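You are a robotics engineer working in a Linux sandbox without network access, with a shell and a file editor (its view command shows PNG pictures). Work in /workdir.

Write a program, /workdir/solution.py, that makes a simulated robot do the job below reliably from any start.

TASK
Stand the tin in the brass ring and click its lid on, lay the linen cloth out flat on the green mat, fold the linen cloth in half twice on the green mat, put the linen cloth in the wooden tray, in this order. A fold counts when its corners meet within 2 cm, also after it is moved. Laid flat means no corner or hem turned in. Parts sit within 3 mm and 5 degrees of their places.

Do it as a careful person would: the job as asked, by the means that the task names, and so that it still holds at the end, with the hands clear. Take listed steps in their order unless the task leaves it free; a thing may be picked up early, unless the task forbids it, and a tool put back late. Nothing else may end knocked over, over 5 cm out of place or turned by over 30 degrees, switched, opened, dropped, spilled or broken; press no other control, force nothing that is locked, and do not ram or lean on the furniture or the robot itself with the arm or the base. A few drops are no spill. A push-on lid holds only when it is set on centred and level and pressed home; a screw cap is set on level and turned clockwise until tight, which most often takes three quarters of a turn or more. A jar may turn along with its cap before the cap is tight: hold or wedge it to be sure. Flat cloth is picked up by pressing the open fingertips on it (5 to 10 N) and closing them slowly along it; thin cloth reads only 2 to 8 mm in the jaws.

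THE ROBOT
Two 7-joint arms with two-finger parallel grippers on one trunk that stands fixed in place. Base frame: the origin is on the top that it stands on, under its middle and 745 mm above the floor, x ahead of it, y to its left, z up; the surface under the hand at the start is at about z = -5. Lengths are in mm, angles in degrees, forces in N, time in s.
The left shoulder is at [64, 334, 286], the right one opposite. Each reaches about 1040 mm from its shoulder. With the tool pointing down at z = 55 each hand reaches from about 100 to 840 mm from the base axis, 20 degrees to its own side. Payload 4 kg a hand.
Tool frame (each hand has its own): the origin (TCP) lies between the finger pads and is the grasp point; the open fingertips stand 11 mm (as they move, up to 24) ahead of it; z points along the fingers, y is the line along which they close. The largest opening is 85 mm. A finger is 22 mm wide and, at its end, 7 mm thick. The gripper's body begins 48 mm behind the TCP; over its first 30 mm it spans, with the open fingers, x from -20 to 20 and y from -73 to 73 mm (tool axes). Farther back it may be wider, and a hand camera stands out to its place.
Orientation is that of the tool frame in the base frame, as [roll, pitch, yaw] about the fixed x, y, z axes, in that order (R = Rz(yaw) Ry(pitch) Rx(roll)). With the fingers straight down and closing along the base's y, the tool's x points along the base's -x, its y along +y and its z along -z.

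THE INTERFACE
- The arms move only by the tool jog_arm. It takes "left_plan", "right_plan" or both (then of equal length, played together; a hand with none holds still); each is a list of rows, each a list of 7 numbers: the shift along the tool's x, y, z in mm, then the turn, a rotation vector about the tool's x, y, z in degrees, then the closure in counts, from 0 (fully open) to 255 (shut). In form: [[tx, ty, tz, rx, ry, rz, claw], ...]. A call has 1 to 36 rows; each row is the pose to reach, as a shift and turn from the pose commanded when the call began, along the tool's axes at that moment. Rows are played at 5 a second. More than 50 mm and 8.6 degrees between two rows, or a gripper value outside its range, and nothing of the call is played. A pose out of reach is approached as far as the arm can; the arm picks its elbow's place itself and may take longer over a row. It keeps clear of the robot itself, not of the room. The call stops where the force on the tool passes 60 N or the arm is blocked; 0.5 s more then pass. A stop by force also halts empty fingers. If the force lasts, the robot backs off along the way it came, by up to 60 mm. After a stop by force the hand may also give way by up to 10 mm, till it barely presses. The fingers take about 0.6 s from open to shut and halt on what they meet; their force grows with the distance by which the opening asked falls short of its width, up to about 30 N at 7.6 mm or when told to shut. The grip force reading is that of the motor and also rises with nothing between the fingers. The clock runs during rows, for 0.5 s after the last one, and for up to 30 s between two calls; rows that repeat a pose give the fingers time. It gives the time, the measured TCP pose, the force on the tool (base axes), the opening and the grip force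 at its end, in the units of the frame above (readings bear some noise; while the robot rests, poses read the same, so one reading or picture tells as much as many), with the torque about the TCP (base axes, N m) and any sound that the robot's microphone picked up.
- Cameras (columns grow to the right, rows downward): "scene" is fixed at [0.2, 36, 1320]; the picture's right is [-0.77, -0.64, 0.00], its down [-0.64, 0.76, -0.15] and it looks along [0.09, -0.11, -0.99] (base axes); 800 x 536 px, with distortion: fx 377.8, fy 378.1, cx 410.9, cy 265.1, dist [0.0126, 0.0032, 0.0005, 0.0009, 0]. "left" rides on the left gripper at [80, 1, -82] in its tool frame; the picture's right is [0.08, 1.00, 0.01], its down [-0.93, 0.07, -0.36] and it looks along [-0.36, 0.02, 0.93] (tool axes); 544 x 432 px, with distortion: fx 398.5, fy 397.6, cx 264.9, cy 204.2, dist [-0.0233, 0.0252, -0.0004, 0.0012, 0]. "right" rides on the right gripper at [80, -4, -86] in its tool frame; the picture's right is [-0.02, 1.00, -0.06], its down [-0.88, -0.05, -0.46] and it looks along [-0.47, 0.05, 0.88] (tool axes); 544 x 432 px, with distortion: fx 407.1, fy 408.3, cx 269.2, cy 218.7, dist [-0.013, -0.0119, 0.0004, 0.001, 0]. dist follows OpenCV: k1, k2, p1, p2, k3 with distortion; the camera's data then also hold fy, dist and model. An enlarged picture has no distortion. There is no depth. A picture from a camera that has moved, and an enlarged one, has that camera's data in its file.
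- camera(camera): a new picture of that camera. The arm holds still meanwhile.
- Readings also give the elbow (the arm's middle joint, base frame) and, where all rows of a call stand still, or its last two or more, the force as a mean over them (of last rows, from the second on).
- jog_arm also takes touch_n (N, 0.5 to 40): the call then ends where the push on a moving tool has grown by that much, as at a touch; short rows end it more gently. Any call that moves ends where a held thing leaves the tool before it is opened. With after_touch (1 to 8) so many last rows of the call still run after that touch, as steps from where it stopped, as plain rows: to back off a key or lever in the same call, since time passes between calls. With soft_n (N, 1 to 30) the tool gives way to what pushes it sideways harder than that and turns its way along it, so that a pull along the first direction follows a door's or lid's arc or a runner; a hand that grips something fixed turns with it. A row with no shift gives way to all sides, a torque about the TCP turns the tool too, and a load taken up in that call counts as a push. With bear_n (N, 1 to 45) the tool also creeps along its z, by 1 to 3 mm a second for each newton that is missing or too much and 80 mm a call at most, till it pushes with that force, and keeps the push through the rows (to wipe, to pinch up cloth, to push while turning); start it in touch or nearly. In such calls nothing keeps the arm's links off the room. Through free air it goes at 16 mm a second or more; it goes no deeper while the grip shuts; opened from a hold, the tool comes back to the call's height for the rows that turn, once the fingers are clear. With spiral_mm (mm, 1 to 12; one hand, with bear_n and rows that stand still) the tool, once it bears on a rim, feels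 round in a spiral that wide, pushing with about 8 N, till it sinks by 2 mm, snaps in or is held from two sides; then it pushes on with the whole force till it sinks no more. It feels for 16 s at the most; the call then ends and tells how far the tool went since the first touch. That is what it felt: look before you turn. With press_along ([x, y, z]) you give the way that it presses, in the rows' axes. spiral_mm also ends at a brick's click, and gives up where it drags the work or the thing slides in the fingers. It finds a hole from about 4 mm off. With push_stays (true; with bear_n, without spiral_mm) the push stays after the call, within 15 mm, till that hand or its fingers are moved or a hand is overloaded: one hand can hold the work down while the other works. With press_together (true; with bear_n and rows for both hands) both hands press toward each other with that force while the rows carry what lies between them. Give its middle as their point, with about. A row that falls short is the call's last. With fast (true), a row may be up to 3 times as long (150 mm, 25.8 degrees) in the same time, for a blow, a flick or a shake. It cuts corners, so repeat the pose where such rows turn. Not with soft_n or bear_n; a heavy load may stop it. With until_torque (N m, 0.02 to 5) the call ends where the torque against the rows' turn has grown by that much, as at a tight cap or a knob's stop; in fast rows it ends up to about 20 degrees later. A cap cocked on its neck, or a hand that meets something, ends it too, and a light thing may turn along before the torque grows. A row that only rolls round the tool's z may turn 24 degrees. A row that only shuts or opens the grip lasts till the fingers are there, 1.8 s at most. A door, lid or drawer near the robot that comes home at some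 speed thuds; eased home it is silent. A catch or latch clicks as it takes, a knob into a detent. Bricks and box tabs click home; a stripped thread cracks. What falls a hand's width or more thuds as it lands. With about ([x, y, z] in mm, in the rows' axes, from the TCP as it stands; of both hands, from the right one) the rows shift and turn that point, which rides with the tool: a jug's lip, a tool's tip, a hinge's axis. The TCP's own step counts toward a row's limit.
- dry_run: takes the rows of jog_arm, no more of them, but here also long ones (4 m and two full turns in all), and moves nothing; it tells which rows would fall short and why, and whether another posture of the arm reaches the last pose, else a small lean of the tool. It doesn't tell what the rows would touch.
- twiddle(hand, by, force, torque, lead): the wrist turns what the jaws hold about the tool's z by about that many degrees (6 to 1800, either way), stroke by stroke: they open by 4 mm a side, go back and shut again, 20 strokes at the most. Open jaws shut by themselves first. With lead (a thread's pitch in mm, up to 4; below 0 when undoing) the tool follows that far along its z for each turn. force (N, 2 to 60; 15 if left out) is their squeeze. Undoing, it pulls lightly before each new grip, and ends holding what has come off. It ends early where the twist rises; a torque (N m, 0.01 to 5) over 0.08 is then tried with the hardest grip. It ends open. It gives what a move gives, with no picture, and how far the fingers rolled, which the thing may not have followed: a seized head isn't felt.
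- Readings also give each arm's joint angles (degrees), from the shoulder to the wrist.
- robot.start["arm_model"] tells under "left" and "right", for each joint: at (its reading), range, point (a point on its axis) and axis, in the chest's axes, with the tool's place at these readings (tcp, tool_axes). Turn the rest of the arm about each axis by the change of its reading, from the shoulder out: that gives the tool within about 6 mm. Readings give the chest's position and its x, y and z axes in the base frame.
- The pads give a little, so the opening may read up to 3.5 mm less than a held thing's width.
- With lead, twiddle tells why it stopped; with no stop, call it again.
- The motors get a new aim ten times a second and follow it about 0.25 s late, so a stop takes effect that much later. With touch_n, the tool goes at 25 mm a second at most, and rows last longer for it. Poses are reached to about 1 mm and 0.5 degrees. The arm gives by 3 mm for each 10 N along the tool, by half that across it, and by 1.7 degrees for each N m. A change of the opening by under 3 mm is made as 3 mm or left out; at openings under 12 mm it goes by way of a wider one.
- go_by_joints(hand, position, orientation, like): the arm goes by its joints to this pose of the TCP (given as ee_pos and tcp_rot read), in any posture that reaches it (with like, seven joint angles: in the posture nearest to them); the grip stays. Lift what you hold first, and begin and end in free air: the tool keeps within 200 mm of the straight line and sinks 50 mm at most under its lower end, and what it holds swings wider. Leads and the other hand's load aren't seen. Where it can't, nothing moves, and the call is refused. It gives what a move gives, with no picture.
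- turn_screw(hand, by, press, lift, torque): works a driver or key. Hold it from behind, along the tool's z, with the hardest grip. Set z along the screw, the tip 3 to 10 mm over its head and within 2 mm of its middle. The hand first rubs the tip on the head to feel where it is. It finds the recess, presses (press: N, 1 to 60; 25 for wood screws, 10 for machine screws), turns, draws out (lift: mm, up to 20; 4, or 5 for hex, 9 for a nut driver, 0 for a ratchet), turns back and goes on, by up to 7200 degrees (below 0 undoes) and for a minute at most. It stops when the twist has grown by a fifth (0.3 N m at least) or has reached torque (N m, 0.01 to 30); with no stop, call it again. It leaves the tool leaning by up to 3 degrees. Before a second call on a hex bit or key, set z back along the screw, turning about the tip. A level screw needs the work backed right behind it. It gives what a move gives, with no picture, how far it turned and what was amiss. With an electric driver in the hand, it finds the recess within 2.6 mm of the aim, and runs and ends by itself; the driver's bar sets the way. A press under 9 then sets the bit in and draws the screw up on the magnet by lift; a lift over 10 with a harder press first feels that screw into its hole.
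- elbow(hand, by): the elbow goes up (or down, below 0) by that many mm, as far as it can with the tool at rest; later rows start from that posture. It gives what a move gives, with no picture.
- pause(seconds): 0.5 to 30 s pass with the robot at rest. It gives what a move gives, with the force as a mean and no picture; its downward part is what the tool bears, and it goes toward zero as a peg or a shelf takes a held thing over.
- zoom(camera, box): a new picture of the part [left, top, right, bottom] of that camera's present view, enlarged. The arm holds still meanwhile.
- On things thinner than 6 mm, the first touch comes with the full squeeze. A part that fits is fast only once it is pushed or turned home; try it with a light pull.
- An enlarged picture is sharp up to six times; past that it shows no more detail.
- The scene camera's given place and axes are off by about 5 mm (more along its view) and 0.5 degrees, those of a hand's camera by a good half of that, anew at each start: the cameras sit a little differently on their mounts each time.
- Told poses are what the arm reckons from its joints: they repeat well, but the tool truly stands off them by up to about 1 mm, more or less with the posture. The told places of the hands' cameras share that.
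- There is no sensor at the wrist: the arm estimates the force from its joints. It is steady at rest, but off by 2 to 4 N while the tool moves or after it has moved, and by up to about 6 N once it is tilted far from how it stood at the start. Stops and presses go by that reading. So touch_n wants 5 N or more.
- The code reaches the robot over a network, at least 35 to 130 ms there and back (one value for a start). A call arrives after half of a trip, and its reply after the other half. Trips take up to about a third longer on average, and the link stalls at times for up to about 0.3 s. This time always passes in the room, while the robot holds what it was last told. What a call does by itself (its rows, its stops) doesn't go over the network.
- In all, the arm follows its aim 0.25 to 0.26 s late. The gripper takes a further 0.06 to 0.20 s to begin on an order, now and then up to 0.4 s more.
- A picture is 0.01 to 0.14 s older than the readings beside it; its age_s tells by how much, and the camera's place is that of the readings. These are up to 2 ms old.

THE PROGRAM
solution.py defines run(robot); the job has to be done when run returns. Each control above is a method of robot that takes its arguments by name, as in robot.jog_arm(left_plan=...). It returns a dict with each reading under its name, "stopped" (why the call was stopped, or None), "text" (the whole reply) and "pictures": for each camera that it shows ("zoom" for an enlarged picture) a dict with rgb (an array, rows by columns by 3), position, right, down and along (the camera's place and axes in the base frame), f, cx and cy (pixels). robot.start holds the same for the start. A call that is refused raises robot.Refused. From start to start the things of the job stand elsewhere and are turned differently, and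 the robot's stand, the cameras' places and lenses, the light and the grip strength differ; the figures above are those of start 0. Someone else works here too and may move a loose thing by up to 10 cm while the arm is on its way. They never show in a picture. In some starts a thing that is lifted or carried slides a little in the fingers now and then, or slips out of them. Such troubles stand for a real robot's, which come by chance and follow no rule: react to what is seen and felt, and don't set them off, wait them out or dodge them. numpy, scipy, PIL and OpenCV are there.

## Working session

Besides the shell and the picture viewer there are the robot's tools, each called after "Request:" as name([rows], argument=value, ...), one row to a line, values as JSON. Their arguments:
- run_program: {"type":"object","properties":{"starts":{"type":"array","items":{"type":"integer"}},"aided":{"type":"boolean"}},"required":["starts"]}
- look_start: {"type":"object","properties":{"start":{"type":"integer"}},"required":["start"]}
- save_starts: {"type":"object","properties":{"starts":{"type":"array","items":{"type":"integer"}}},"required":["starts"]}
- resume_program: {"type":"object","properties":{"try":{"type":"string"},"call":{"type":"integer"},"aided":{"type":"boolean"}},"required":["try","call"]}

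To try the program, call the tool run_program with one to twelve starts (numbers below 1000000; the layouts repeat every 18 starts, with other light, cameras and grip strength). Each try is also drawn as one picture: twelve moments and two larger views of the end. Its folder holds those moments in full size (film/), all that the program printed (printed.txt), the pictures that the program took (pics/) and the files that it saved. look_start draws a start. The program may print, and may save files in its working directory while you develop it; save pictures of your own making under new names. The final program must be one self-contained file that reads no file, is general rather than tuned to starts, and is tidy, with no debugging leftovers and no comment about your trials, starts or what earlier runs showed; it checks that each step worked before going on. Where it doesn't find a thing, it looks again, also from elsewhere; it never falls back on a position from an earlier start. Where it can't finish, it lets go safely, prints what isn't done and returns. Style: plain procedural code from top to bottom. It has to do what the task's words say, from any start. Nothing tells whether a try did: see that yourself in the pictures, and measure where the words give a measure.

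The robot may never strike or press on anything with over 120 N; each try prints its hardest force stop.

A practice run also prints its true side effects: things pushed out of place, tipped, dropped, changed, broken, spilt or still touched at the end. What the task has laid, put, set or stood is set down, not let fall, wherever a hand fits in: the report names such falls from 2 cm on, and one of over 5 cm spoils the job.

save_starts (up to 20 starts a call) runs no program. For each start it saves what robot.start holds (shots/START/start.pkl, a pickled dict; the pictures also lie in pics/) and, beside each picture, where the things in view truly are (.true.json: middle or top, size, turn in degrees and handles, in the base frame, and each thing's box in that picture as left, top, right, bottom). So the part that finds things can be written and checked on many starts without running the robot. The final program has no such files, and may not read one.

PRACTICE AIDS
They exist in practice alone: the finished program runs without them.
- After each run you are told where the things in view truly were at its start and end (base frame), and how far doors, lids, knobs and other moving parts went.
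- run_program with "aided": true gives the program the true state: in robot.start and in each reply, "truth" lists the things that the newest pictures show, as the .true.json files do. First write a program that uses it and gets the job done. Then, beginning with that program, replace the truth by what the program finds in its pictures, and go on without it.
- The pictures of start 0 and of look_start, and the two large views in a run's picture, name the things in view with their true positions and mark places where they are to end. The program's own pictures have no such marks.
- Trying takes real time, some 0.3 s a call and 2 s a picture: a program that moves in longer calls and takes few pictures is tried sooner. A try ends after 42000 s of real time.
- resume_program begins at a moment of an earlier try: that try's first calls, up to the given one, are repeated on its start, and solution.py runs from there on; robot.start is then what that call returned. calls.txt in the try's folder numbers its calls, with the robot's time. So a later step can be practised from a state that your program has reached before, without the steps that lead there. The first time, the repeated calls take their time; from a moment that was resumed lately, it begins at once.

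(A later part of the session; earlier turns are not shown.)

View /workdir/out/m1.png

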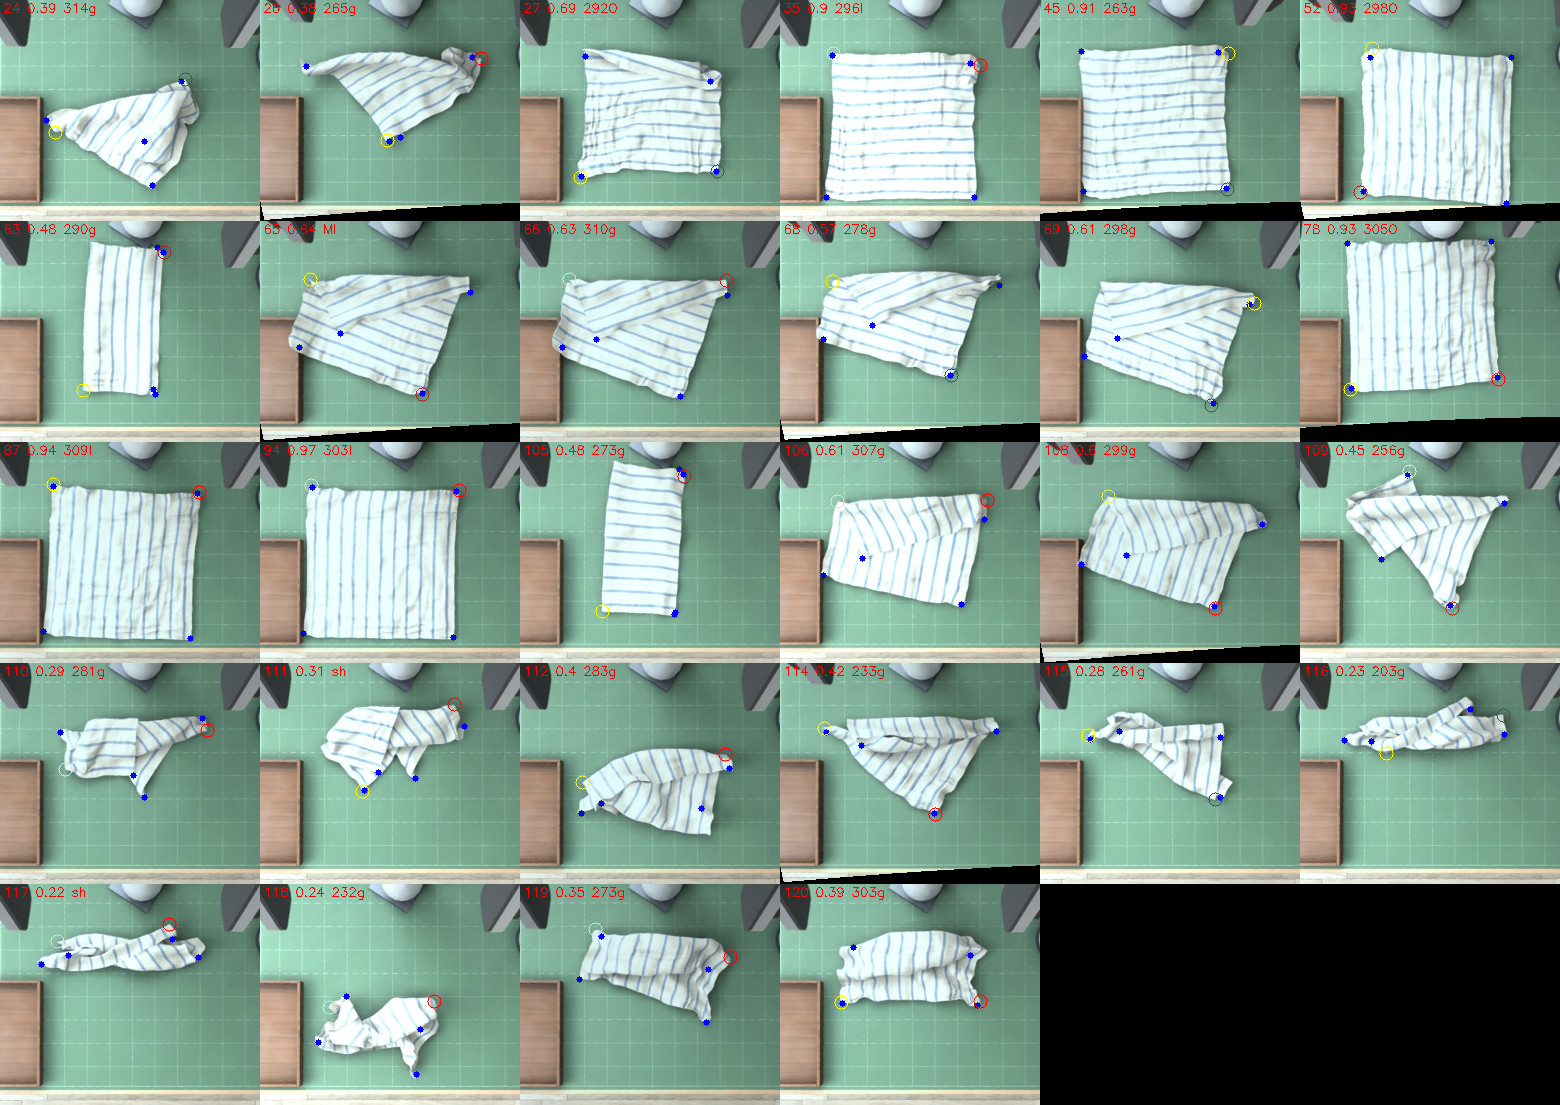

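```bash
cd /workdir && wc -l src/*.py && cat src/e_cloth.py
```

```text
  287 src/a_core.py
  266 src/b_vision.py
  269 src/c_tin.py
  206 src/d_clothsee.py
  494 src/e_cloth.py
  314 src/f_fold.py
   55 src/y_run.py
   83 src/z_dev.py
 1974 total
# ---------------------------------------------------------------- handling the cloth

CLOTH_SIDE = 338
PINCH = 42  # the opening from which the fingertips gather a ridge of cloth
HELD = .5  # the jaws read more than this with cloth in them
SIDE = {'left': 1, 'right': -1}
HAND_BALLS = np.array([[0, 0, -60, 48], [0, 35, -60, 32], [0, -35, -60, 32], [85, 0, -90, 32],
                       [55, 0, -160, 50], [0, 0, -250, 50]], float)


def hand_balls(q):
    return q[:3] + HAND_BALLS[:, :3] @ tool_axes(q).T


def usable(hand, q):
    """Whether the arm reaches the pose with its hand clear of the trunk and of both arms' feet."""
    posts = np.array([[15, 0], FOOT['left'], FOOT['right']])
    gaps = np.linalg.norm(hand_balls(q)[:, None, :2] - posts, axis=-1) - HAND_BALLS[:, 3:]
    return gaps.min() > 58 and in_reach(hand, q)


def arms_apart(left, right):
    arms = [np.linspace(FOOT[hand], wrist(q)[:2], 25) for hand, q in zip(HANDS, (left, right))]
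    gaps = np.linalg.norm(hand_balls(left)[:, None] - hand_balls(right), axis=-1) - HAND_BALLS[:, 3:] - HAND_BALLS[:, 3]
    return np.linalg.norm(arms[0][:, None] - arms[1], axis=-1).min() > 135 and gaps.min() > 25


def pinch_poses(hand, xy, yaw, opening=PINCH):
    """The usable poses with both open fingertips on the mat, for this yaw and for the opposite one."""
    poses = []
    for angle in yaw + 180 * np.arange(-3, 4):
        if abs(angle - middle_yaw(hand, xy)) < 180:
            toward = way(angle) * np.sign(way(angle) @ (FOOT[hand] - xy)) * (1 if length(xy - FOOT[hand]) < 450 else -1)
            leaning = (tip_pose(xy, 0, angle, opening, toward * slant) for slant in range(0, 25, 3))
            poses.append(next((q for q in leaning if usable(hand, q) and in_reach(hand, changed(q, rise=40))), None))
    return [q for q in poses if q is not None]


def pair(middle, axis, span, height, turns=(0, 0), lean=0):
    """Both hands shut, span apart along the axis, the left one at its head and leaning out by `lean`."""
    return {hand: hold_pose(hand, middle + SIDE[hand] * way(axis) * span / 2, height, axis + turn,
                            lean=-way(axis) * lean * (hand == 'left')) for hand, turn in zip(HANDS, turns)}


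def set_down(goals):
    """Bring the fingertips down until they touch."""
    for hand in sorted(goals, reverse=True):
        jump(hand, raised(hand, goals[hand]))
    play(in_step([{hand: changed(q, rise=up) for hand, q in goals.items()} for up in (40, 20, 8)], 25, 7))
    for hand, q in goals.items():
        touch_down(hand, q)


def gathering(hand, press=2.4):
    """Rows that press the open fingertips on the cloth and shut them along it."""
    wide = 85 - S['claw'][hand] / 3
    return [changed(hand, rise=tip_ahead(w) - tip_ahead(wide) - press, opening=w)
            for w in (wide, *np.linspace(wide, 13, 5), 0, 0)]


def pinch(goals):
    set_down(goals)
    log_hand('down', *goals)
    rows = {hand: gathering(hand) for hand in goals}
    play(rows)
    log_hand('pinch', *goals)
    if min(map(opening, goals)) < HELD:
        play({hand: rows[hand][::-1] for hand in goals})
        raise Mishap('the fingers got no cloth')


def check_held(hands=HANDS):
    if min(map(opening, hands)) < HELD:
        raise Mishap('the cloth slipped out of a hand')


def let_go(axis, gap=18):
    """Open both hands a little and draw them off the ends of the ridge that they held."""
    play({hand: [changed(hand, opening=gap)] * 2 for hand in HANDS})
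    apart = {hand: raised(hand, changed(hand, pose(hand)[:2] + SIDE[hand] * way(axis) * 28), pose(hand)[2] - S['z0'] - 8)
             for hand in HANDS}
    play(in_step([apart, {hand: raised(hand, q) for hand, q in apart.items()}], 18, 7))


def lift_off(hands=HANDS):
    play(in_step([{hand: changed(hand, rise=up) for hand in hands} for up in (0, 3, 20)]
                 + [{hand: raised(hand, pose(hand)) for hand in hands}], 32, 7))


def drag_out(hand):
    """Hang the cloth from one hand and lay it down at full length at the place of work."""
    q = pose(hand)
    low, high = (150, 290) if hand == 'right' else (20, 220)
    yaw = np.clip(q[3], low, high)
    path = [(tip_place(q), max(q[2] - S['z0'], 50), q[3]), (spot(S['work'] - 40, -190), max(q[2], 150), yaw)]
    path += [(spot(S['work'] + along, out), height, yaw) for along, out, height in
             ((60, -160, 460), (290, -130, 460), (220, -135, 400), (-90, -160, 60), (-135, -160, 16))]
    carry([{hand: hold_pose(hand, *point)} for point in path], 38)
    play({hand: [changed(hand, opening=50)] * 2})
    S['crumpled'] = []


def put_down():
    """After a mishap, lay down on the mat what is still held."""
    for _ in range(3):
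        holding = [hand for hand in HANDS if S['claw'][hand] > 240 and opening(hand) > HELD]
        log_hand('put down')
        for hand in HANDS:
            if hand not in holding[-1:] and S['claw'][hand] > 200:
                play({hand: [changed(hand, rise=3, opening=40)] * 2})
        for hand in HANDS:
            if holding and hand != holding[-1]:
                park(hand)
        try:
            if holding:
                drag_out(holding[-1])
            return
        except Mishap:
            continue


def tray_room(xy):
    """How far a point lies outside the tray."""
    return -cv2.pointPolygonTest(np.float32(corners_of(*S['tray'])), tuple(map(float, xy)), True)


def fetch_cloth():
    """Find the cloth by its stripes, take it by the end that is nearest to the place of work and draw it there."""
    park('left')
    log_tag('heap')
    places = spot(S['end'], -380), spot(S['work'], -200), S['bay'][0], spot(S['end'] - 200, -380)
    for (height, contrast), place in product(((500, .04), (380, .02)), places):
        points = find_stripes(look_at(place, height, -30), place, contrast)
        if points is not None and length(points.mean(0) - place) > 110:
            points = find_stripes(look_at(points.mean(0), height, -30), points.mean(0), contrast)
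        if points is not None and len(points) > 700:
            break
    else:
        raise GiveUp('the cloth was not found')
    middle = points.mean(0)
    goal = spot(S['work'] - 80, -100) + S['dice'].normal(size=2) * 60 * S['fetches']
    S['fetches'] += 1
    for xy in points[np.argsort(np.linalg.norm(points - goal, axis=1))][20::10]:
        xy = xy + unit(middle - xy) * 14
        poses = pinch_poses('right', xy, heading(middle - xy))
        if poses and abs(tray_room(xy)) > 45:
            log('fetch', xy, middle); log_truth('linen cloth')
            pinch({'right': min(poses, key=lambda q: abs(q[3] - 220))})
            return drag_out('right')
    raise GiveUp('the cloth lies out of reach')


def grips_at(cloth, hand, tip, axis):
    """Pinches near a tip with both fingertips on the cloth, as (cost, pose); best is a ridge along the axis."""
    near = cloth['grid'][covered(cloth, circle(tip['at'], 70, 0)[:, :2]) & cloth['mask']]
    near = near[np.argsort(np.linalg.norm(near - tip['at'], axis=1))]
    prints = np.array([[x, y] for x in (-12, 12) for y in (-PINCH / 2 - 11, 0, PINCH / 2 + 11)])
    grips = []
    for turn in (0, 30, -30, 60, -60, 90):
        yaw = axis + turn
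        fits = cloth['mask'][cells(cloth, near[:, None] + prints @ way(np.array([yaw, yaw + 90])))].all(1)
        xy = near[fits.argmax()]
        if fits.any() and min(tray_room(xy + way(yaw + 90) * y) for y in (-34, 0, 34)) > 17:
            grips += [(abs(turn) / 250 + length(xy - tip['at']) / 150 + length(q[4:6]) / 100, q)
                      for q in pinch_poses(hand, xy, yaw)]
    return grips


def hem_likeness(cloth, a, b):
    """How far the outline between two tips runs straight, and along the stripes or across them (0 to 1)."""
    edge, count = cloth['edge'], len(cloth['edge'])
    run, first = min(((q['index'] - p['index']) % count, p['index']) for p, q in ((a, b), (b, a)))
    straight = np.clip((length(a['at'] - b['at']) / run - .8) / .15, 0, 1)
    return cloth['with the weave'][(first + np.arange(run)) % count].mean() * straight


def can_spread(goals, turn):
    """Whether the wrists can turn far enough for the whole way over the front edge and back."""
    return all(abs(q[3] + turn - middle_yaw(hand, spot(S['work'] + SIDE[hand] * 155, out))) < 160
               for hand, q in goals.items() for out in (70, -310))


def choose_pair(cloth, tried, turn_over):
    """Pinches at the two tips that most likely are the ends of one hem, on another side than those tried in vain.

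    Returns the poses, whether it looks like a whole hem, and the side of the cloth as a heading.
    """
    def trust(tip):
        crumpled = any(length(xy - tip['at']) < 75 for xy in S['crumpled'])
        return 0 if crumpled else np.interp(tip['corner'], [0, .15, 1], [.1, .8, 1])

    pairs = []
    for a, b in permutations(cloth['tips'], 2):
        apart = length(a['at'] - b['at'])
        if apart > 190:
            hem, inward = hem_likeness(cloth, a, b), leads_inward(a['at'], b['at'], cloth['middle'])
            side = heading(a['at'] - b['at']) + (-90 if inward else 90)
            whole = hem > .5 and 295 < apart < 365 and cloth['mask'].sum() > 55000
            score = (1.2 * np.interp(hem, [.25, .55], [0, 1]) * np.interp(apart, [275, 300, 350, 375], [0, 1, 1, 0])
                     + np.interp(apart, [170, 320, 340, 460], [0, .3, .3, -1]) + .4 * hem + .8 * (trust(a) + trust(b))
                     + (-2 if turn_over else .2) * inward + whole * (.3 * inward + min(apart - 295, 28) / 30)
                     - 1.5 * sum(abs(wrap(side - other)) < 45 for other in tried) + S['dice'].normal() * .05)
            pairs.append((score, whole, side, a, b))
    best = (-99, None, False, 0)
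    for score, whole, side, a, b in sorted(pairs, key=lambda entry: -entry[0]):
        axis = heading(a['at'] - b['at'])
        turn = wrap(heading(S['u']) - axis)
        if score - .4 < best[0] or abs(turn) > 135:
            continue
        for (left_cost, left), (right_cost, right) in product(grips_at(cloth, 'left', a, axis), grips_at(cloth, 'right', b, axis)):
            goals = {'left': left, 'right': right}
            twist = abs(left[3] + turn - 135) + abs(right[3] + turn - 190)
            total = score - left_cost - right_cost - abs(turn) / 500 - twist / 3000
            if total > best[0] and can_spread(goals, turn) and arms_apart(left, right):
                best = total, goals, whole and max(abs(wrap(q[3] - axis, 180)) for q in (left, right)) < 5, side
                log_pair = (round(score, 2), round(total, 2), uv(a['at']), uv(b['at']), a['corner'], b['corner'], turn, wrap(left[3] - axis, 180), wrap(right[3] - axis, 180))
    if best[1]: log('pair', *log_pair)  # dev
    return best[1:]


def leads_inward(left, right, body):
    """Whether the cloth's body is in front of the hands once they stand side by side along the mat."""
    return cross(left - right, body - right) < 0


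def shake_out(cloth):
    """Take the cloth by one tip and lay it down anew."""
    options = [(tip['corner'] + length(tip['at'] - cloth['middle']) / 200 - cost + S['dice'].normal() * .1, hand, q)
               for tip in cloth['tips'] for hand in HANDS
               for cost, q in grips_at(cloth, hand, tip, heading(tip['at'] - cloth['middle']))]
    if not options:
        return fetch_cloth()
    _, hand, q = max(options, key=lambda option: option[0])
    log('shake', hand, q)
    if hand == 'left':
        park('right')
    pinch({hand: q})
    drag_out(hand)


def held_span():
    return length(tip_place(pose('left')) - tip_place(pose('right')))


def hang(goals):
    """Lift the cloth by two pinches and draw it gently taut between them. Returns their span and the hands' turns."""
    def pull():
        return (np.array(S['reply']['right_ft_force']) - S['reply']['left_ft_force'])[:2] @ S['u']

    pinch(goals)
    left, right = tip_place(goals['left']), tip_place(goals['right'])
    middle, span, square = (left + right) / 2, length(left - right) - 8, heading(S['u'])
    axis = square - wrap(square - heading(left - right))
    turns = [goals[hand][3] - axis for hand in HANDS]
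    air = spot(S['work'], -140)
    carry([pair(middle, axis, span, 40, turns)]
          + [pair(middle + (air - middle) * t, axis + (square - axis) * t, span, 130 + 210 * min(1, 1.5 * t), turns)
             for t in np.linspace(0, 1, 7)], 40)
    pulls = [pull()]
    while span < 400 and pulls[-1] < np.median(pulls[-6:-1] or pulls) + 4:
        check_held()
        span += 8
        if play(in_step([pair(air, square, span, 340, turns)], 20, 7)):
            raise Mishap('the cloth was pulled out of a hand')
        pulls.append(pull())
    check_held()
    log('pulls', np.array(pulls))
    return held_span() - 10, turns


def stroking(hand, reach):
    """Rows that open the shut jaws on the cloth: one fingertip holds it down while the other strokes it by `reach`."""
    q = pose(hand)
    return [changed(q, q[:2] + unit(reach) * w / 2, opening=w, rise=tip_ahead(w) - tip_ahead(0) - 1.5)
            for w in (0, *np.linspace(13, length(reach), 7))]


def smooth_ridges():
    """Stroke out the two pinched ridges toward the rear."""
    for hand in HANDS:
        touch_down(hand, changed(hand, rise=-8))
    play({hand: stroking(hand, (PINCH + 3) * (SIDE[hand] * S['u'] / 10 - S['v'])) for hand in HANDS})
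    lift_off()


def lay_inward(span, turns, by_hem):
    """Let the cloth hang beyond the table's edge and draw it in over it, which wipes its trailing part flat."""
    square = heading(S['u'])
    along = max(S['work'], (corners_of(*S['tray']) @ S['u']).max() + span / 2 + 35)

    def at(out, height):
        return pair(spot(along, out), square, span, height, turns)

    last = next((out for out in range(-302, -150, 10) if all(usable(*entry) for entry in at(out, 8).items())), -150)
    rest, height = at(last, 8), 55 if by_hem or span > 330 else 110
    for hand, q in rest.items():
        for level in pinch_poses(hand, tip_place(q) - S['v'] * PINCH / 2, q[3]):
            if by_hem and abs(level[3] - q[3]) < 1:
                rest[hand] = tip_pose(tip_place(q), 8, q[3], 0, level[4:6])
    carry([at(70, 330), at(70, height + 15), at(-100, height), at(last + 10, height), at(last - 2, 25), rest], 30)
    check_held()
    S['crumpled'] = [] if by_hem else [tip_place(q) for q in rest.values()]
    smooth_ridges() if by_hem else let_go(square, 36)


def lay_outward(span, turns, beyond):
    """Lay the cloth down toward the front and let go so far beyond the mat's edge, where the ridges fall out."""
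    carry([pair(spot(S['work'], out), heading(S['u']), span, height, turns)
           for out, height in ((-305, 325), (-303, 300), (-235, 250), (beyond - 62, 45), (beyond, 14))], 26)
    S['crumpled'] = []
    let_go(heading(S['u']), 36)


def safe_overhang(cloth, goals):
    """How far beyond the mat's edge a held side may be let go. Cloth that unfolds there would draw the rest off the table.

    Only the front side has been wiped flat before, so at any other side all that is missing may be rolled in.
    """
    missing = CLOTH_SIDE - cloth['mask'].sum() / CLOTH_SIDE
    if min(q[:2] @ S['v'] for q in goals.values()) < cloth['middle'] @ S['v']:
        return np.clip(45 - missing, -50, 30)
    return np.interp(missing, [110, 160], [30, 5])


def spread(cloth, goals, by_hem):
    """Hang the cloth from two points and lay it down. A held hem has to lead, or it would end folded back."""
    inward = leads_inward(tip_place(goals['left']), tip_place(goals['right']), cloth['middle'])
    span, turns = hang(goals)
    by_hem = by_hem and 275 < span < 330
    log('span', span, ('I' if inward else 'O') if by_hem else 'g')
    if by_hem and not inward:
        lay_outward(span, turns, safe_overhang(cloth, goals))
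    else:
        lay_inward(span, turns, by_hem)


def slide(*paths):
    """Set shut fingertips on the cloth and move each along its path of (xy, depth of press). False if out of reach.

    Fingertips that glide over the cloth go with the flat of a finger ahead, or the slit between them would catch it.
    """
    def ways(hand, path):
        for yaw in heading(S['u']) + 90 * np.arange(-2, 3):
            if path[0][1] < 1 and abs(way(yaw) @ unit(path[1][0] - path[0][0])) > .7:
                continue
            for slant in sorted(range(-24, 25, 3), key=abs):
                poses = [tip_pose(xy, -press, yaw, 0, unit(path[0][0] - FOOT[hand]) * slant)
                         for xy, press in [(path[0][0], 0), *path]]
                if all(usable(hand, changed(q, rise=up)) for q in poses for up in (0, 40)):
                    yield poses
                    break

    plans = [dict(zip(hands, both)) for hands in permutations(HANDS) for both in product(*map(ways, hands, paths))]
    plans = [plan for plan in plans if len(plan) == 1 or all(map(arms_apart, plan['left'], plan['right']))]
    if not plans:
        log('NOTE unreachable')
        return False
    plan = min(plans, key=lambda plan: sum(length(q[4:6]) + abs(q[3] - middle_yaw(hand, q)) / 30 - SIDE[hand] * q[1] / 50
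                                           for hand in plan for q in plan[hand]))
    set_down({hand: path[0] for hand, path in plan.items()})
    level = {hand: pose(hand)[2] - path[0][2] for hand, path in plan.items()}
    stopped = play(in_step([{hand: changed(path[k + 1], rise=level[hand]) for hand, path in plan.items()}
                            for k in (0, *range(len(paths[0])))], 7, 7))
    log_hand('slid', *plan)
    lift_off(plan)
    return not stopped


def drawing(xy, shift, press=1.5):
    return [(xy, press), (xy + shift, press)]


def pull_back(cloth):
    """Slide a spread cloth that reaches over the front edge back by its rear corners. False if they are not in order."""
    inner = cloth['grid'][grown(cloth['mask'], -17)]
    if S['crumpled'] or cloth['mask'].sum() < 55000:
        return False
    rear = (inner @ S['v']).min() - S['front']
    left, right = [inner[np.argmax(inner @ (SIDE[hand] * S['u'] - S['v']))] for hand in HANDS]
    shift = spot(S['work'], min(-336, rear - 10)) - (left + right) / 2
    if length(left - right) < 190 or rear + shift @ S['v'] < -365:
        return False
    log('pull back', uv(left), uv(right), shift @ S['v'])
    return any(slide(drawing(left, shift + (aside + 2) * S['u']), drawing(right, shift + (aside - 2) * S['u']))
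               for aside in (0, -10, -20))


def pull_in(cloth):
    """Draw what hangs over the front edge up onto the mat. False if it is out of reach."""
    inner = cloth['grid'][grown(cloth['mask'], -7)]
    band = inner[inner @ S['v'] > (inner @ S['v']).max() - 40]
    left, right = (band[band @ S['u'] * side > (band @ S['u'] * side).max() - 25].mean(0) for side in (1, -1))
    log('pull in', uv(left), uv(right))
    return slide(*(drawing(xy, -110 * S['v']) for xy in ((left, right) if length(left - right) > 190 else [band.mean(0)])))


def skew_of(corners):
    return length(corners[0] - corners[2]) - length(corners[1] - corners[3])


def stroke_out(corners, end, other):
    """Hold a hem down and stroke lightly along it and off its end. That pulls it taut and turns its corner out."""
    along = unit(corners[other] - corners[end])
    corner = corners[end] + 17 * way(heading(along) + 90) * np.sign(cross(along, corners.mean(0) - corners[end]))
    beyond = min(17, tray_room(corner) - 17)
    log('smooth', uv(corners[end]), uv(corners[other]))
    return slide(drawing(corner + along * 95, -along * (95 + beyond), .3), drawing(corner + along * 280, 0, 6))


def square_up(corners, skew):
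    """Draw the ends of the shorter diagonal apart."""
    a, b = corners[[1, 3]] if skew > 0 else corners[[0, 2]]
    pull = unit(a - b) * (abs(skew) / 4 + 5)
    log('square', skew)
    return slide(drawing(a - unit(pull) * 45, pull, 5), drawing(b + unit(pull) * 45, -pull, 5))


def smooth(cloth, done):
    """Work on the worst fault of a nearly flat cloth that is not in the list of those done. False if none is left."""
    corners, wavy, blunt = four_sides(cloth)
    tips = tips_of(cloth, corners)
    if cloth['mask'].sum() < 99000 or wavy > 20 or blunt.max() > 25:
        return False
    strokes = []
    for end, step in product(range(4), (1, 3)):
        other = (end + step) % 4
        along, slack = unit(corners[other] - corners[end]), CLOTH_SIDE - length(tips[other] - tips[end])
        name = [round((heading(d) - heading(S['u'])) / 45) % 8 for d in (along, corners[end] - cloth['middle'])]
        if name not in done and (blunt[end] > 5 or slack > 9):
            strokes.append((2 * blunt[end] + slack + (tips[end] - corners[end]) @ along, name, end, other))
    for _, name, end, other in sorted(strokes, reverse=True):
        done.append(name)
        if stroke_out(corners, end, other):
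            return True
    if abs(skew_of(tips)) < 6 or blunt.max() > 9 or done.count('square') > 2:
        return False
    done.append('square')
    return square_up(corners, skew_of(tips))


def unevenness(cloth):
    """How far the cloth is from a full square on the open mat. Below 1, no corner or hem is turned in."""
    corners, wavy, blunt = four_sides(cloth)
    tips = tips_of(cloth, corners)
    slack = CLOTH_SIDE - side_lengths(tips).min()
    return max(wavy / 9, blunt.max() / 6.5, slack / 13, abs(skew_of(tips)) / 9, cloth['hidden'].sum() / 15)


def lay_flat():
    """Spread the cloth again and again, from other sides when that gains nothing, and smooth it until it lies flat.

    Each time that it comes out nearly flat, a little more of what is left is put down to its own size and waves.
    If a corner stays tucked under, the cloth is turned over, so that the corner can be stroked out.
    """
    widest, tried, smoothed, nearly_flat = 0, [], [], 0
    for _ in range(160):
        try:
            cloth = look_at_cloth(spot(S['work'], -200), 570)
            if cloth is None:
                fetch_cloth()
                continue
            area = cloth['mask'].sum()
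            in_front = cloth['edge'] @ S['v'] > S['front'] - 12
            overhanging = (cloth['hidden'] & in_front).sum()
            if (cloth['hidden'] & ~in_front).mean() > .15 and area < 55000:
                fetch_cloth()
                continue
            if overhanging >= 15 and pull_back(cloth):
                continue
            if overhanging > 110 and pull_in(cloth):
                continue
            if smooth(cloth, smoothed):
                continue
            if unevenness(cloth) < min(1 + nearly_flat / 12, 1.6):
                corners = four_sides(cloth)[0]
                S['side'], S['stripe order'] = side_lengths(corners).mean(), stripe_order(cloth, grown(cloth['mask'], -10))
                return corners
            if area > widest + 4000:
                widest, tried = area, []
            nearly_flat, smoothed = nearly_flat + (area > 104000), []
            turn_over = area > 104000 and nearly_flat % 3 == 2 and four_sides(cloth)[2].max() > 11
            goals, by_hem, side = choose_pair(cloth, tried, turn_over)
            if goals and len(tried) < (12 if widest > 104000 else 4):
                tried = [] if turn_over else tried + [side]
                spread(cloth, goals, by_hem and not turn_over)
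            else:
                widest, tried = 0, []
                shake_out(cloth)
        except Mishap as mishap:
            log('MISHAP', mishap)
            put_down()
    raise GiveUp('the cloth would not lie flat')
```

```bash
cd /workdir && cat src/f_fold.py src/y_run.py
```

```text
# ---------------------------------------------------------------- folding the cloth and putting it away

OVERHANG = 22  # how far an end of the cloth is put over the table's edge, to be taken there by its faces
INSET = 21  # how far from the corners of that end the hands take it
NEAT, FAIR = 7.5, 10  # how far the outline may be off after a fold, and after the cloth is moved
ARC = (.03, 30), (.2, 92), (.42, 150), (.6, 150), (.8, 98), (.94, 52), (1, 22), (1, 9)  # (share of the way, height) in a fold
FOUR_LAYERS = 2.2  # the jaws read more than this on the cloth folded twice


def finger_pose(xy, height, yaw, opening, tilt, splay):
    """The pose with the front fingertip at xy. Tilt points the fingers to the rear, splay points them to the tray."""
    q = np.array([0, 0, 0, yaw, 0, 0, claw(opening)], float)
    pads = Rotation.from_euler('ZX', [yaw, tilt], degrees=True)
    axes = (pads * Rotation.from_euler('Y', splay, degrees=True)).as_matrix() @ np.diag([-1., 1., -1.])
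    turned, q[4:6] = yaw_and_lean(axes)
    q[3] += wrap(turned - yaw)
    q[:3] = (lifted(xy, S['z0'] + height) + pads.apply([0, opening / 2, 11 * np.sin(np.radians(splay))])
             - axes[:, 2] * tip_ahead(opening))
    return q


def near_enough(hand, *poses):
    return all((joints := posture(hand, q)) is not None and joints[3] > 19 and joints[5] < 111 for q in poses)


def play_rows(rows):
    if play({hand: [row[hand] for row in rows] for hand in HANDS}):
        raise Mishap('a move with the cloth was stopped')


def ends_of(corners):
    """The rear and the front corners, the left one first in each pair."""
    order = corners[np.argsort(corners @ S['v'])]
    return [two[np.argsort(-two @ S['u'])] for two in (order[:2], order[2:])]


def folded_ends(cloth, square, allowed):
    """The ends of the folded cloth. Layers that do not cover each other show in the size and shape of its outline."""
    if cloth is None:
        raise Mishap('the folded cloth was not found')
    corners, wavy, blunt = four_sides(cloth)
    rear, front = ends_of(corners)
    sizes = side_lengths(corners) if square else np.array([length(left - right) for left, right in (rear, front)])
    excess = sizes - S['side'] / 2
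    log('NOTE', 'excess', excess.round(), 'wavy %.0f blunt %.0f' % (wavy, blunt.max()), 'gap', log_gap(square))
    if max(-excess.min() - 2, excess.max(), wavy + 2, blunt.max() + 1) > allowed + S['leeway']:
        raise Mishap('the folded cloth\'s corners do not meet')
    return rear, front


def check_open_corner(cloth, toward, find):
    """Where all four corners meet, the top layer has to reach the outline, and none may stand up in a slanting view."""
    corners = four_sides(cloth)[0]
    corners = np.roll(corners, -np.argmax(corners @ toward), 0)
    outward = unit(corners[0] - corners[2])
    if top_layer_short(cloth, corners) > 13.5 + S['leeway']:
        raise Mishap('the top layer of the cloth falls short')
    log_tag('slant')
    slanting = find(look_at(corners[0] - outward * 20, 190, lean=outward * 40))
    if slanting is not None: log('NOTE', 'stands', (slanting['edge'] @ outward).max() - (cloth['edge'] @ outward).max(), 'gap', log_gap(True)); log_cloth(None)  # dev
    if slanting is not None and (slanting['edge'] @ outward).max() - (cloth['edge'] @ outward).max() > 11 + S['leeway']:
        raise Mishap('a corner of the cloth stands up')


def overhangs_of(cloth, rear, front, depth):
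    """How far the folded cloth reaches beyond the table where each hand will take it, as seen and as its depth tells."""
    places = [spot(corner @ S['u'] - SIDE[hand] * INSET, S['table edge'] + OVERHANG) for hand, corner in zip(HANDS, front)]
    seen = np.array([OVERHANG + hem_beyond(cloth['picture'], xy, S['v']) for xy in places])
    told = rear @ S['v'] + depth - S['front'] - S['table edge']
    overhangs = told + np.clip(seen - told, -8, 8) / 2
    log('overhangs', dict(zip(HANDS, overhangs.round(1))), seen, told)
    return np.where(front @ S['v'] > S['front'] - 9, overhangs, 0)


def scoop_poses(along, overhang, tilt, splay):
    """The poses by which the front finger gets below an overhanging end, those that shut the jaws, and where they do.

    A hand that can lie flat enough reaches in under the end. A steeper one pins the cloth with its rear finger and
    turns the end up against it with the front one, easing off once so that the hem cannot jam across the jaws.
    """
    def at(out, height, opening):
        return finger_pose(spot(along, S['table edge'] + out), height, heading(S['u']), opening, tilt, splay)

    cos, sin = way(tilt)
    if tilt < 38:
        flap = np.interp(tilt, [20, 30], [36, 29])
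        pin, wide, touching = overhang - flap, (flap + 10) / cos, (flap - 3) / cos
        below, shutting = ([at(pin + w * cos, np.interp(w, [13, touching - 10, touching], [6, 8, 3]) - w * sin, w) for w in part]
                           for part in (np.linspace(wide, touching + 4, 3), (*np.linspace(touching, 13, 6), 20, 20, 16, 13, 0, 0)))
    else:
        wide, pin = 85 if tilt < 45 else 70, np.interp(tilt, [30, 55], [overhang - 26, 4])
        level, last = np.interp(tilt, [30, 55], [4 + 11 * abs(way(splay)[1]), 0]), max(4 - pin, 0) / cos
        below = [at(out, -32, wide) for out in (overhang + 10, 4)] + [at(4, level - last * sin, wide)]
        shutting = [at(pin + min(w, last) * cos, level - min(w, last) * sin, w)
                    for w in (*np.linspace(wide, 29, 6), 25, 21, 17, 13, 0, 0)]
    return [at(overhang + 12 - 60 * cos, 110, wide), at(overhang + 11, 25, wide)] + below, shutting, pin


def edge_tilt(hand, along, overhang, splay):
    """The flattest tilt with which the hand can work at the table's edge."""
    for tilt in range(66 if hand == 'left' else 26, 7, -1):
        around, shutting, _ = scoop_poses(along, overhang, tilt, splay)
        if near_enough(hand, *around, *shutting):
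            break
    return tilt


def take_at_edge(front, overhangs, splays):
    """Take all layers of the overhanging end near its two corners.

    Returns for each hand where it holds the cloth, its tilt, and the length of the flap that reaches into its jaws.
    """
    places = {hand: corner @ S['u'] - SIDE[hand] * INSET for hand, corner in zip(HANDS, front)}
    overhangs = dict(zip(HANDS, overhangs))
    tilts = {hand: edge_tilt(hand, places[hand], overhangs[hand], splays[hand]) for hand in HANDS}
    plans = {hand: scoop_poses(places[hand], overhangs[hand], tilts[hand], splays[hand]) for hand in HANDS}
    around = [dict(zip(HANDS, both)) for both in zip(plans['left'][0], plans['right'][0])]
    log('tilts', tilts, splays)
    jump('right', around[0]['right'])
    jump('left', changed(around[0]['left'], around[0]['left'][:2] + S['u'] * 30))
    if play(in_step(around, 10, 7)):
        raise Mishap('the way round the table\'s edge was blocked')
    log_hand('under'); log_peek('right'); log_peek('left')
    if play({'left': plans['left'][1], 'right': [around[-1]['right']] * 10 + plans['right'][1]}):
        raise Mishap('the jaws were stopped at the table\'s edge')
    log_hand('taken'); log_peek('right'); log_peek('left')
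    check_held()
    return ({hand: spot(places[hand], S['table edge'] + plans[hand][2]) for hand in HANDS}, tilts,
            {hand: overhangs[hand] - plans[hand][2] for hand in HANDS})


def toward_right_foot(along):
    """How much (-1 to 1) the right hand's work at the table's edge should give way along the mat for its reach."""
    off = FOOT['right'] - spot(along, 0)
    return np.clip(off @ S['u'] / 120, -1, 1) * np.interp(-off @ S['v'], [560, 615], [0, 1])


def fold_once(corners):
    """Lift the cloth by the middles of two opposite hems and lay it across the mat, one end over the table's edge."""
    middles = (corners + np.roll(corners, -1, 0)) / 2
    left, right = middles[np.argmax(middles @ S['u']) - np.array([0, 2])]
    axis, span = heading(left - right), length(left - right) - 26
    middle = (left + right) / 2 + way(axis + 90) * 3.5  # the half that comes to lie underneath loses a little in the fold
    axis, turns = heading(S['u']) + wrap(axis - heading(S['u'])), (0, 180)
    goals = {hand: q for hand, turn in zip(HANDS, turns)
             for q in pinch_poses(hand, middle + SIDE[hand] * way(axis) * span / 2, axis) if abs(q[3] - axis - turn) < 1}
    if len(goals) < 2:
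        raise Mishap('the middles of the hems are out of reach')
    pinch(goals)
    half, along = S['side'] / 2, S['work'] - 84 + 55 * toward_right_foot(S['work'] - 35)
    less = np.interp(edge_tilt('right', along, OVERHANG, 0), [20, 26], [8, 6])  # a steep hand misses an end that droops
    rest = spot(along, S['table edge'] + OVERHANG - less - half)
    across = heading(S['u']) - 90 - np.degrees(less / half)

    def at(xy, angle, height):
        return pair(xy, angle, span - 2, height, turns)

    def before_rest(distance, height):
        return at(rest + way(across + 90) * distance, across, height)

    run_up = next((d for d in range(280, 220, -10) if usable('right', before_rest(d, half - 12)['right'])), 220)
    air = rest + way(across + 90) * run_up
    carry([at(middle, axis, 30), at(middle, axis, half + 15)], 25)
    check_held()
    carry([at(middle + (air - middle) * t, axis + (across - axis) * t, half + 15) for t in np.linspace(0, 1, 9)], 25)
    log('AT air', run_up)
    grazing = (run_up, half - 12), (165, half - 30)  # the hems are brushed backward before they bear any weight
    carry([before_rest(*point) for point in (*grazing, (112, half - 65), (62, 65), (20, 25), (8, 10), (0, 6))], 18)
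    check_held()
    log_hand('laid')
    let_go(across)
    log('FOLD1')
    cloth = look_at_cloth(rest + S['u'] * 65 + S['v'] * 15, 500)
    rear, front = folded_ends(cloth, False, NEAT)
    return rear, front, overhangs_of(cloth, rear, front, S['side'])


def fold_again(rear, front, overhangs):
    """Take both layers of the overhanging end by its corners and lay it on the other end."""
    half, square, give = S['side'] / 2, heading(S['u']), min(toward_right_foot(front[1] @ S['u']), 0)
    splays = {'left': 14 - 16 * give, 'right': 10 * give}
    while splays['left'] < 42 and edge_tilt('left', front[0] @ S['u'] - INSET, overhangs[0], splays['left']) < 45:
        splays['left'] += 1
    if np.abs(overhangs - OVERHANG + [0, 4]).max() > 10:
        raise Mishap('the end of the cloth does not lie at the table\'s edge')
    held, tilts, flaps = take_at_edge(front, overhangs, splays)
    turn = wrap(heading(front.mean(0) - rear.mean(0)) + 90 - square)
    leftward, forward = way(square + turn), way(square + turn - 90)
    hems = {hand: corner - leftward * SIDE[hand] * INSET for hand, corner in zip(HANDS, rear)}
    goal = {hand: hems[hand] + leftward * 3 + forward * (flaps[hand] + 11 + 1.5 * SIDE[hand]) for hand in HANDS}

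    def one(hand, t, height, opening, last_tilt):
        return finger_pose(held[hand] + (goal[hand] - held[hand]) * t, height, square + turn * t, opening,
                           np.interp(t, [0, .6], [tilts[hand], last_tilt]), splays[hand])

    last = {hand: next((tilt for tilt in range(0, 24, 2) if usable(hand, one(hand, 1.04, 9, 34, tilt))), 24) for hand in HANDS}

    def at(t, height, opening=0):
        return {hand: one(hand, t, min(height, half - 5 - flaps[hand]), opening, last[hand]) for hand in HANDS}

    carry([at(t, height) for t, height in ARC], 16)
    log_hand('over'); log_peek('right'); log_peek('left')
    check_held()
    play_rows([at(1, 9, w) for w in (13, 20, 27, 34)] + [at(1 + k / 60, 12 + 3 * k, 34) for k in range(6)])  # tips the flaps over
    lift_off()
    log('FOLD2', last)
    cloth = look_at_cloth(rear.mean(0) + S['v'] * half / 2, 380)
    rear, front = folded_ends(cloth, True, NEAT)
    if stripe_order(cloth, grown(cloth['mask'], -10)) < .65 * S['stripe order']:
        raise Mishap('a layer of the cloth was left behind in the fold')
    check_open_corner(cloth, S['u'] - S['v'], lambda picture: find_cloth(mat_view(picture)))
    return rear, front


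def slide_to_edge(rear, front):
    """Slide the folded cloth under the left hand's open fingertips through a quarter turn, until its open side overhangs.

    Returns the corners at the mat's edge and how far the cloth overhangs at each.
    """
    half, middle, last = S['side'] / 2, (rear + front).mean(0) / 2, heading(S['u']) - 90
    first = last + 90 + wrap(heading(front[0] - rear[0]) - last)
    along = middle @ S['u'] + 40 - 60 * min(toward_right_foot(front[1] @ S['u']), 0)
    goal = spot(along, S['table edge'] + OVERHANG - half / 2)

    def at(t, height=0):
        angle = first + (last - first) * min(1, 1.3 * t)
        return hold_pose('left', middle + (goal - middle) * t + way(angle) * 30, height, angle, 85)

    for _ in range(3):
        park('right')
        set_down({'left': at(0)})
        level = pose('left')[2] - at(0)[2] - 1
        if move('left', *(at(t, level) for t in np.linspace(0, 1, 20)), step=9):
            break
        log_hand('pushed %.1f' % level, 'left')
        lift_off(['left'])
        cloth = look_at_cloth(goal, 380)
        rear, front = folded_ends(cloth, False, FAIR)
        overhangs = overhangs_of(cloth, rear, front, half)
        if np.abs(overhangs - OVERHANG).max() < 8:
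            return front, overhangs
        first = last + wrap(heading(rear[0] - rear[1]) - 90 - last)
        middle = rear.mean(0) + way(first) * half / 2
    raise Mishap('the folded cloth could not be slid to the table\'s edge')


def put_in_tray(front, overhangs):
    """Take the folded cloth by its open side, all four corners in one hand, and draw it in over the tray's rear rim."""
    half, square = S['side'] / 2, heading(S['u'])
    bay, angle, size = S['bay']
    angle = square + wrap(angle - square)
    ahead, rim = way(angle - 90), -size[1] / 2 - TRAY_WALL
    lines = {hand: bay + way(angle) * SIDE[hand] * (length(front[0] - front[1]) / 2 - INSET) for hand in HANDS}
    splays, last = {'right': min(16 * toward_right_foot(front[1] @ S['u']), 0)}, {'left': 25, 'right': 0}
    for hand in ('right', 'left'):
        splays.setdefault(hand, abs(splays['right']) + 14)
        while splays[hand] < 60 and not near_enough(hand, *(
                finger_pose(lines[hand] + ahead * out, height, angle, 0, last[hand], splays[hand])
                for out, height in ((rim - 25, half + 35), (half / 2 + 5, 45)))):
            splays[hand] += 1
    held, tilts, flaps = take_at_edge(front, overhangs, splays)
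    if opening('left') < FOUR_LAYERS:
        raise Mishap('not all corners came into the jaws')

    def lifting(t, height):
        return {hand: finger_pose(held[hand] - (S['v'] * 70 + S['u'] * 90 * t) * t, height - flaps[hand], square, 0,
                                  tilts[hand] * (1 - t) + last[hand] * t, splays[hand]) for hand in HANDS}

    def laying(out, height, bent=0, opening=0):
        return {hand: finger_pose(lines[hand] + ahead * (out + opening - bent * flaps[hand]), height - (1 - bent) * flaps[hand],
                                  angle, opening, last[hand], splays[hand]) for hand in HANDS}

    carry([lifting(.15, 55), lifting(.55, half - 10), lifting(1, half + 35)], 18)
    check_held()
    log_hand('hung'); log_peek('scene')
    carry([laying(rim - 22, half + 40)], 20)
    end = min(half / 2, size[1] / 2 - 35 + flaps['left'])
    carry([laying(rim - 22, half + 12), laying(rim + 15, half), laying(end - 30, 45, 1), laying(end, 25, 1),
           laying(end, TRAY_FLOOR + 6, 1)], 16)
    log_hand('in tray'); log_peek('left')
    check_held()
    play({hand: [laying(end + on * max(flaps[hand] - 18, 0), TRAY_FLOOR + up, 1, w)[hand]
                 for on, up, w in ((0, 6, 13), (0, 6, 17), (0, 8, 17), (.3, 14, 17), (.7, 20, 17), (1, 26, 17), (1, 48, 17))]
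          for hand in HANDS})
    play(in_step([{hand: changed(hand, pose(hand)[:2] + S['u'] * 45 - S['v'] * 30, rise=90) for hand in HANDS}], 25, 7))
    park('left')
    log('TRAY'); log_tag('bay')
    cloth = find_cloth_in_bay(look_at(bay, 360))
    log_cloth(cloth)
    folded_ends(cloth, True, FAIR)
    if cloth['hidden'].mean() > .2:
        raise Mishap('the cloth lies on the tray\'s rim')
    check_open_corner(cloth, S['u'] + S['v'], find_cloth_in_bay)
    park('right')


def fold_flat(corners):
    front, overhangs = slide_to_edge(*fold_again(*fold_once(corners)))
    survey_tray('lid on the tin')
    put_in_tray(front, overhangs)


def fold_and_put_away():
    """Fold the cloth and put it in the tray. If it comes out badly, begin again, and in time judge a little less strictly."""
    for attempt in range(14):
        S['leeway'] = max(attempt - 3, 0) / 2
        try:
            return fold_flat(lay_flat())
        except Mishap as mishap:
            log('MISHAP', mishap)
            put_down()
    raise GiveUp('the cloth could not be folded and put away neatly')


# ---------------------------------------------------------------- the whole job

def wake_up(robot):
    S.update({'robot': robot, 'reply': robot.start, 'z0': 0., 'mount error': np.zeros(6), 'heard': '',
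              'claw': {hand: claw(robot.start[hand + '_width']) for hand in HANDS},
              'pressed': {hand: 0 for hand in HANDS},
              'dice': np.random.default_rng(0), 'fetches': 0, 'crumpled': [], 'clearest': {}, 'snags': []})
    q = pose('right')
    S['mount'] = reframed(robot.start['pictures']['right'], -tool_axes(q).T @ q[:3], tool_axes(q).T)


def survey():
    survey_mat()
    calibrate_camera()
    survey_tray('ring')
    survey_edges()


def deal_with_cloth():
    survey_tray('lid on the tin')
    S['work'] = max((corners_of(*S['tray']) @ S['u']).max() + 195, FOOT['right'] @ S['u'] - 50)
    log('WORK', S['work'])
    feel_table_edge()
    fold_and_put_away()


def let_go_safely():
    """Set down what is still held and take both hands up."""
    if 'work' in S:
        put_down()
    for hand in HANDS:
        if claw(opening(hand) - 5) < S['claw'][hand]:
            touch_down(hand, changed(hand, height=15))
            play({hand: [changed(hand, opening=opening(hand) + 16)] * 2})
        rise(hand)


def run(robot):
    robot = Counted(robot)  # dev
    wake_up(robot)
    steps = [(survey, 'finding the mat, the tray and the ring'),
             (stand_tin_in_ring, 'standing the tin in the ring'),
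             (click_lid_on, 'clicking the lid on'),
             (deal_with_cloth, 'laying the cloth flat, folding it twice and putting it in the tray')]
    try:
        while steps:
            steps[0][0]()
            steps.pop(0)
    except (GiveUp, robot.Refused) as reason:
        log('GiveUp:', reason)
        print('Stopped: %s. Not done: %s.' % (reason, '; '.join(name for _, name in steps)))
        with suppress(GiveUp, robot.Refused):
            let_go_safely()
```

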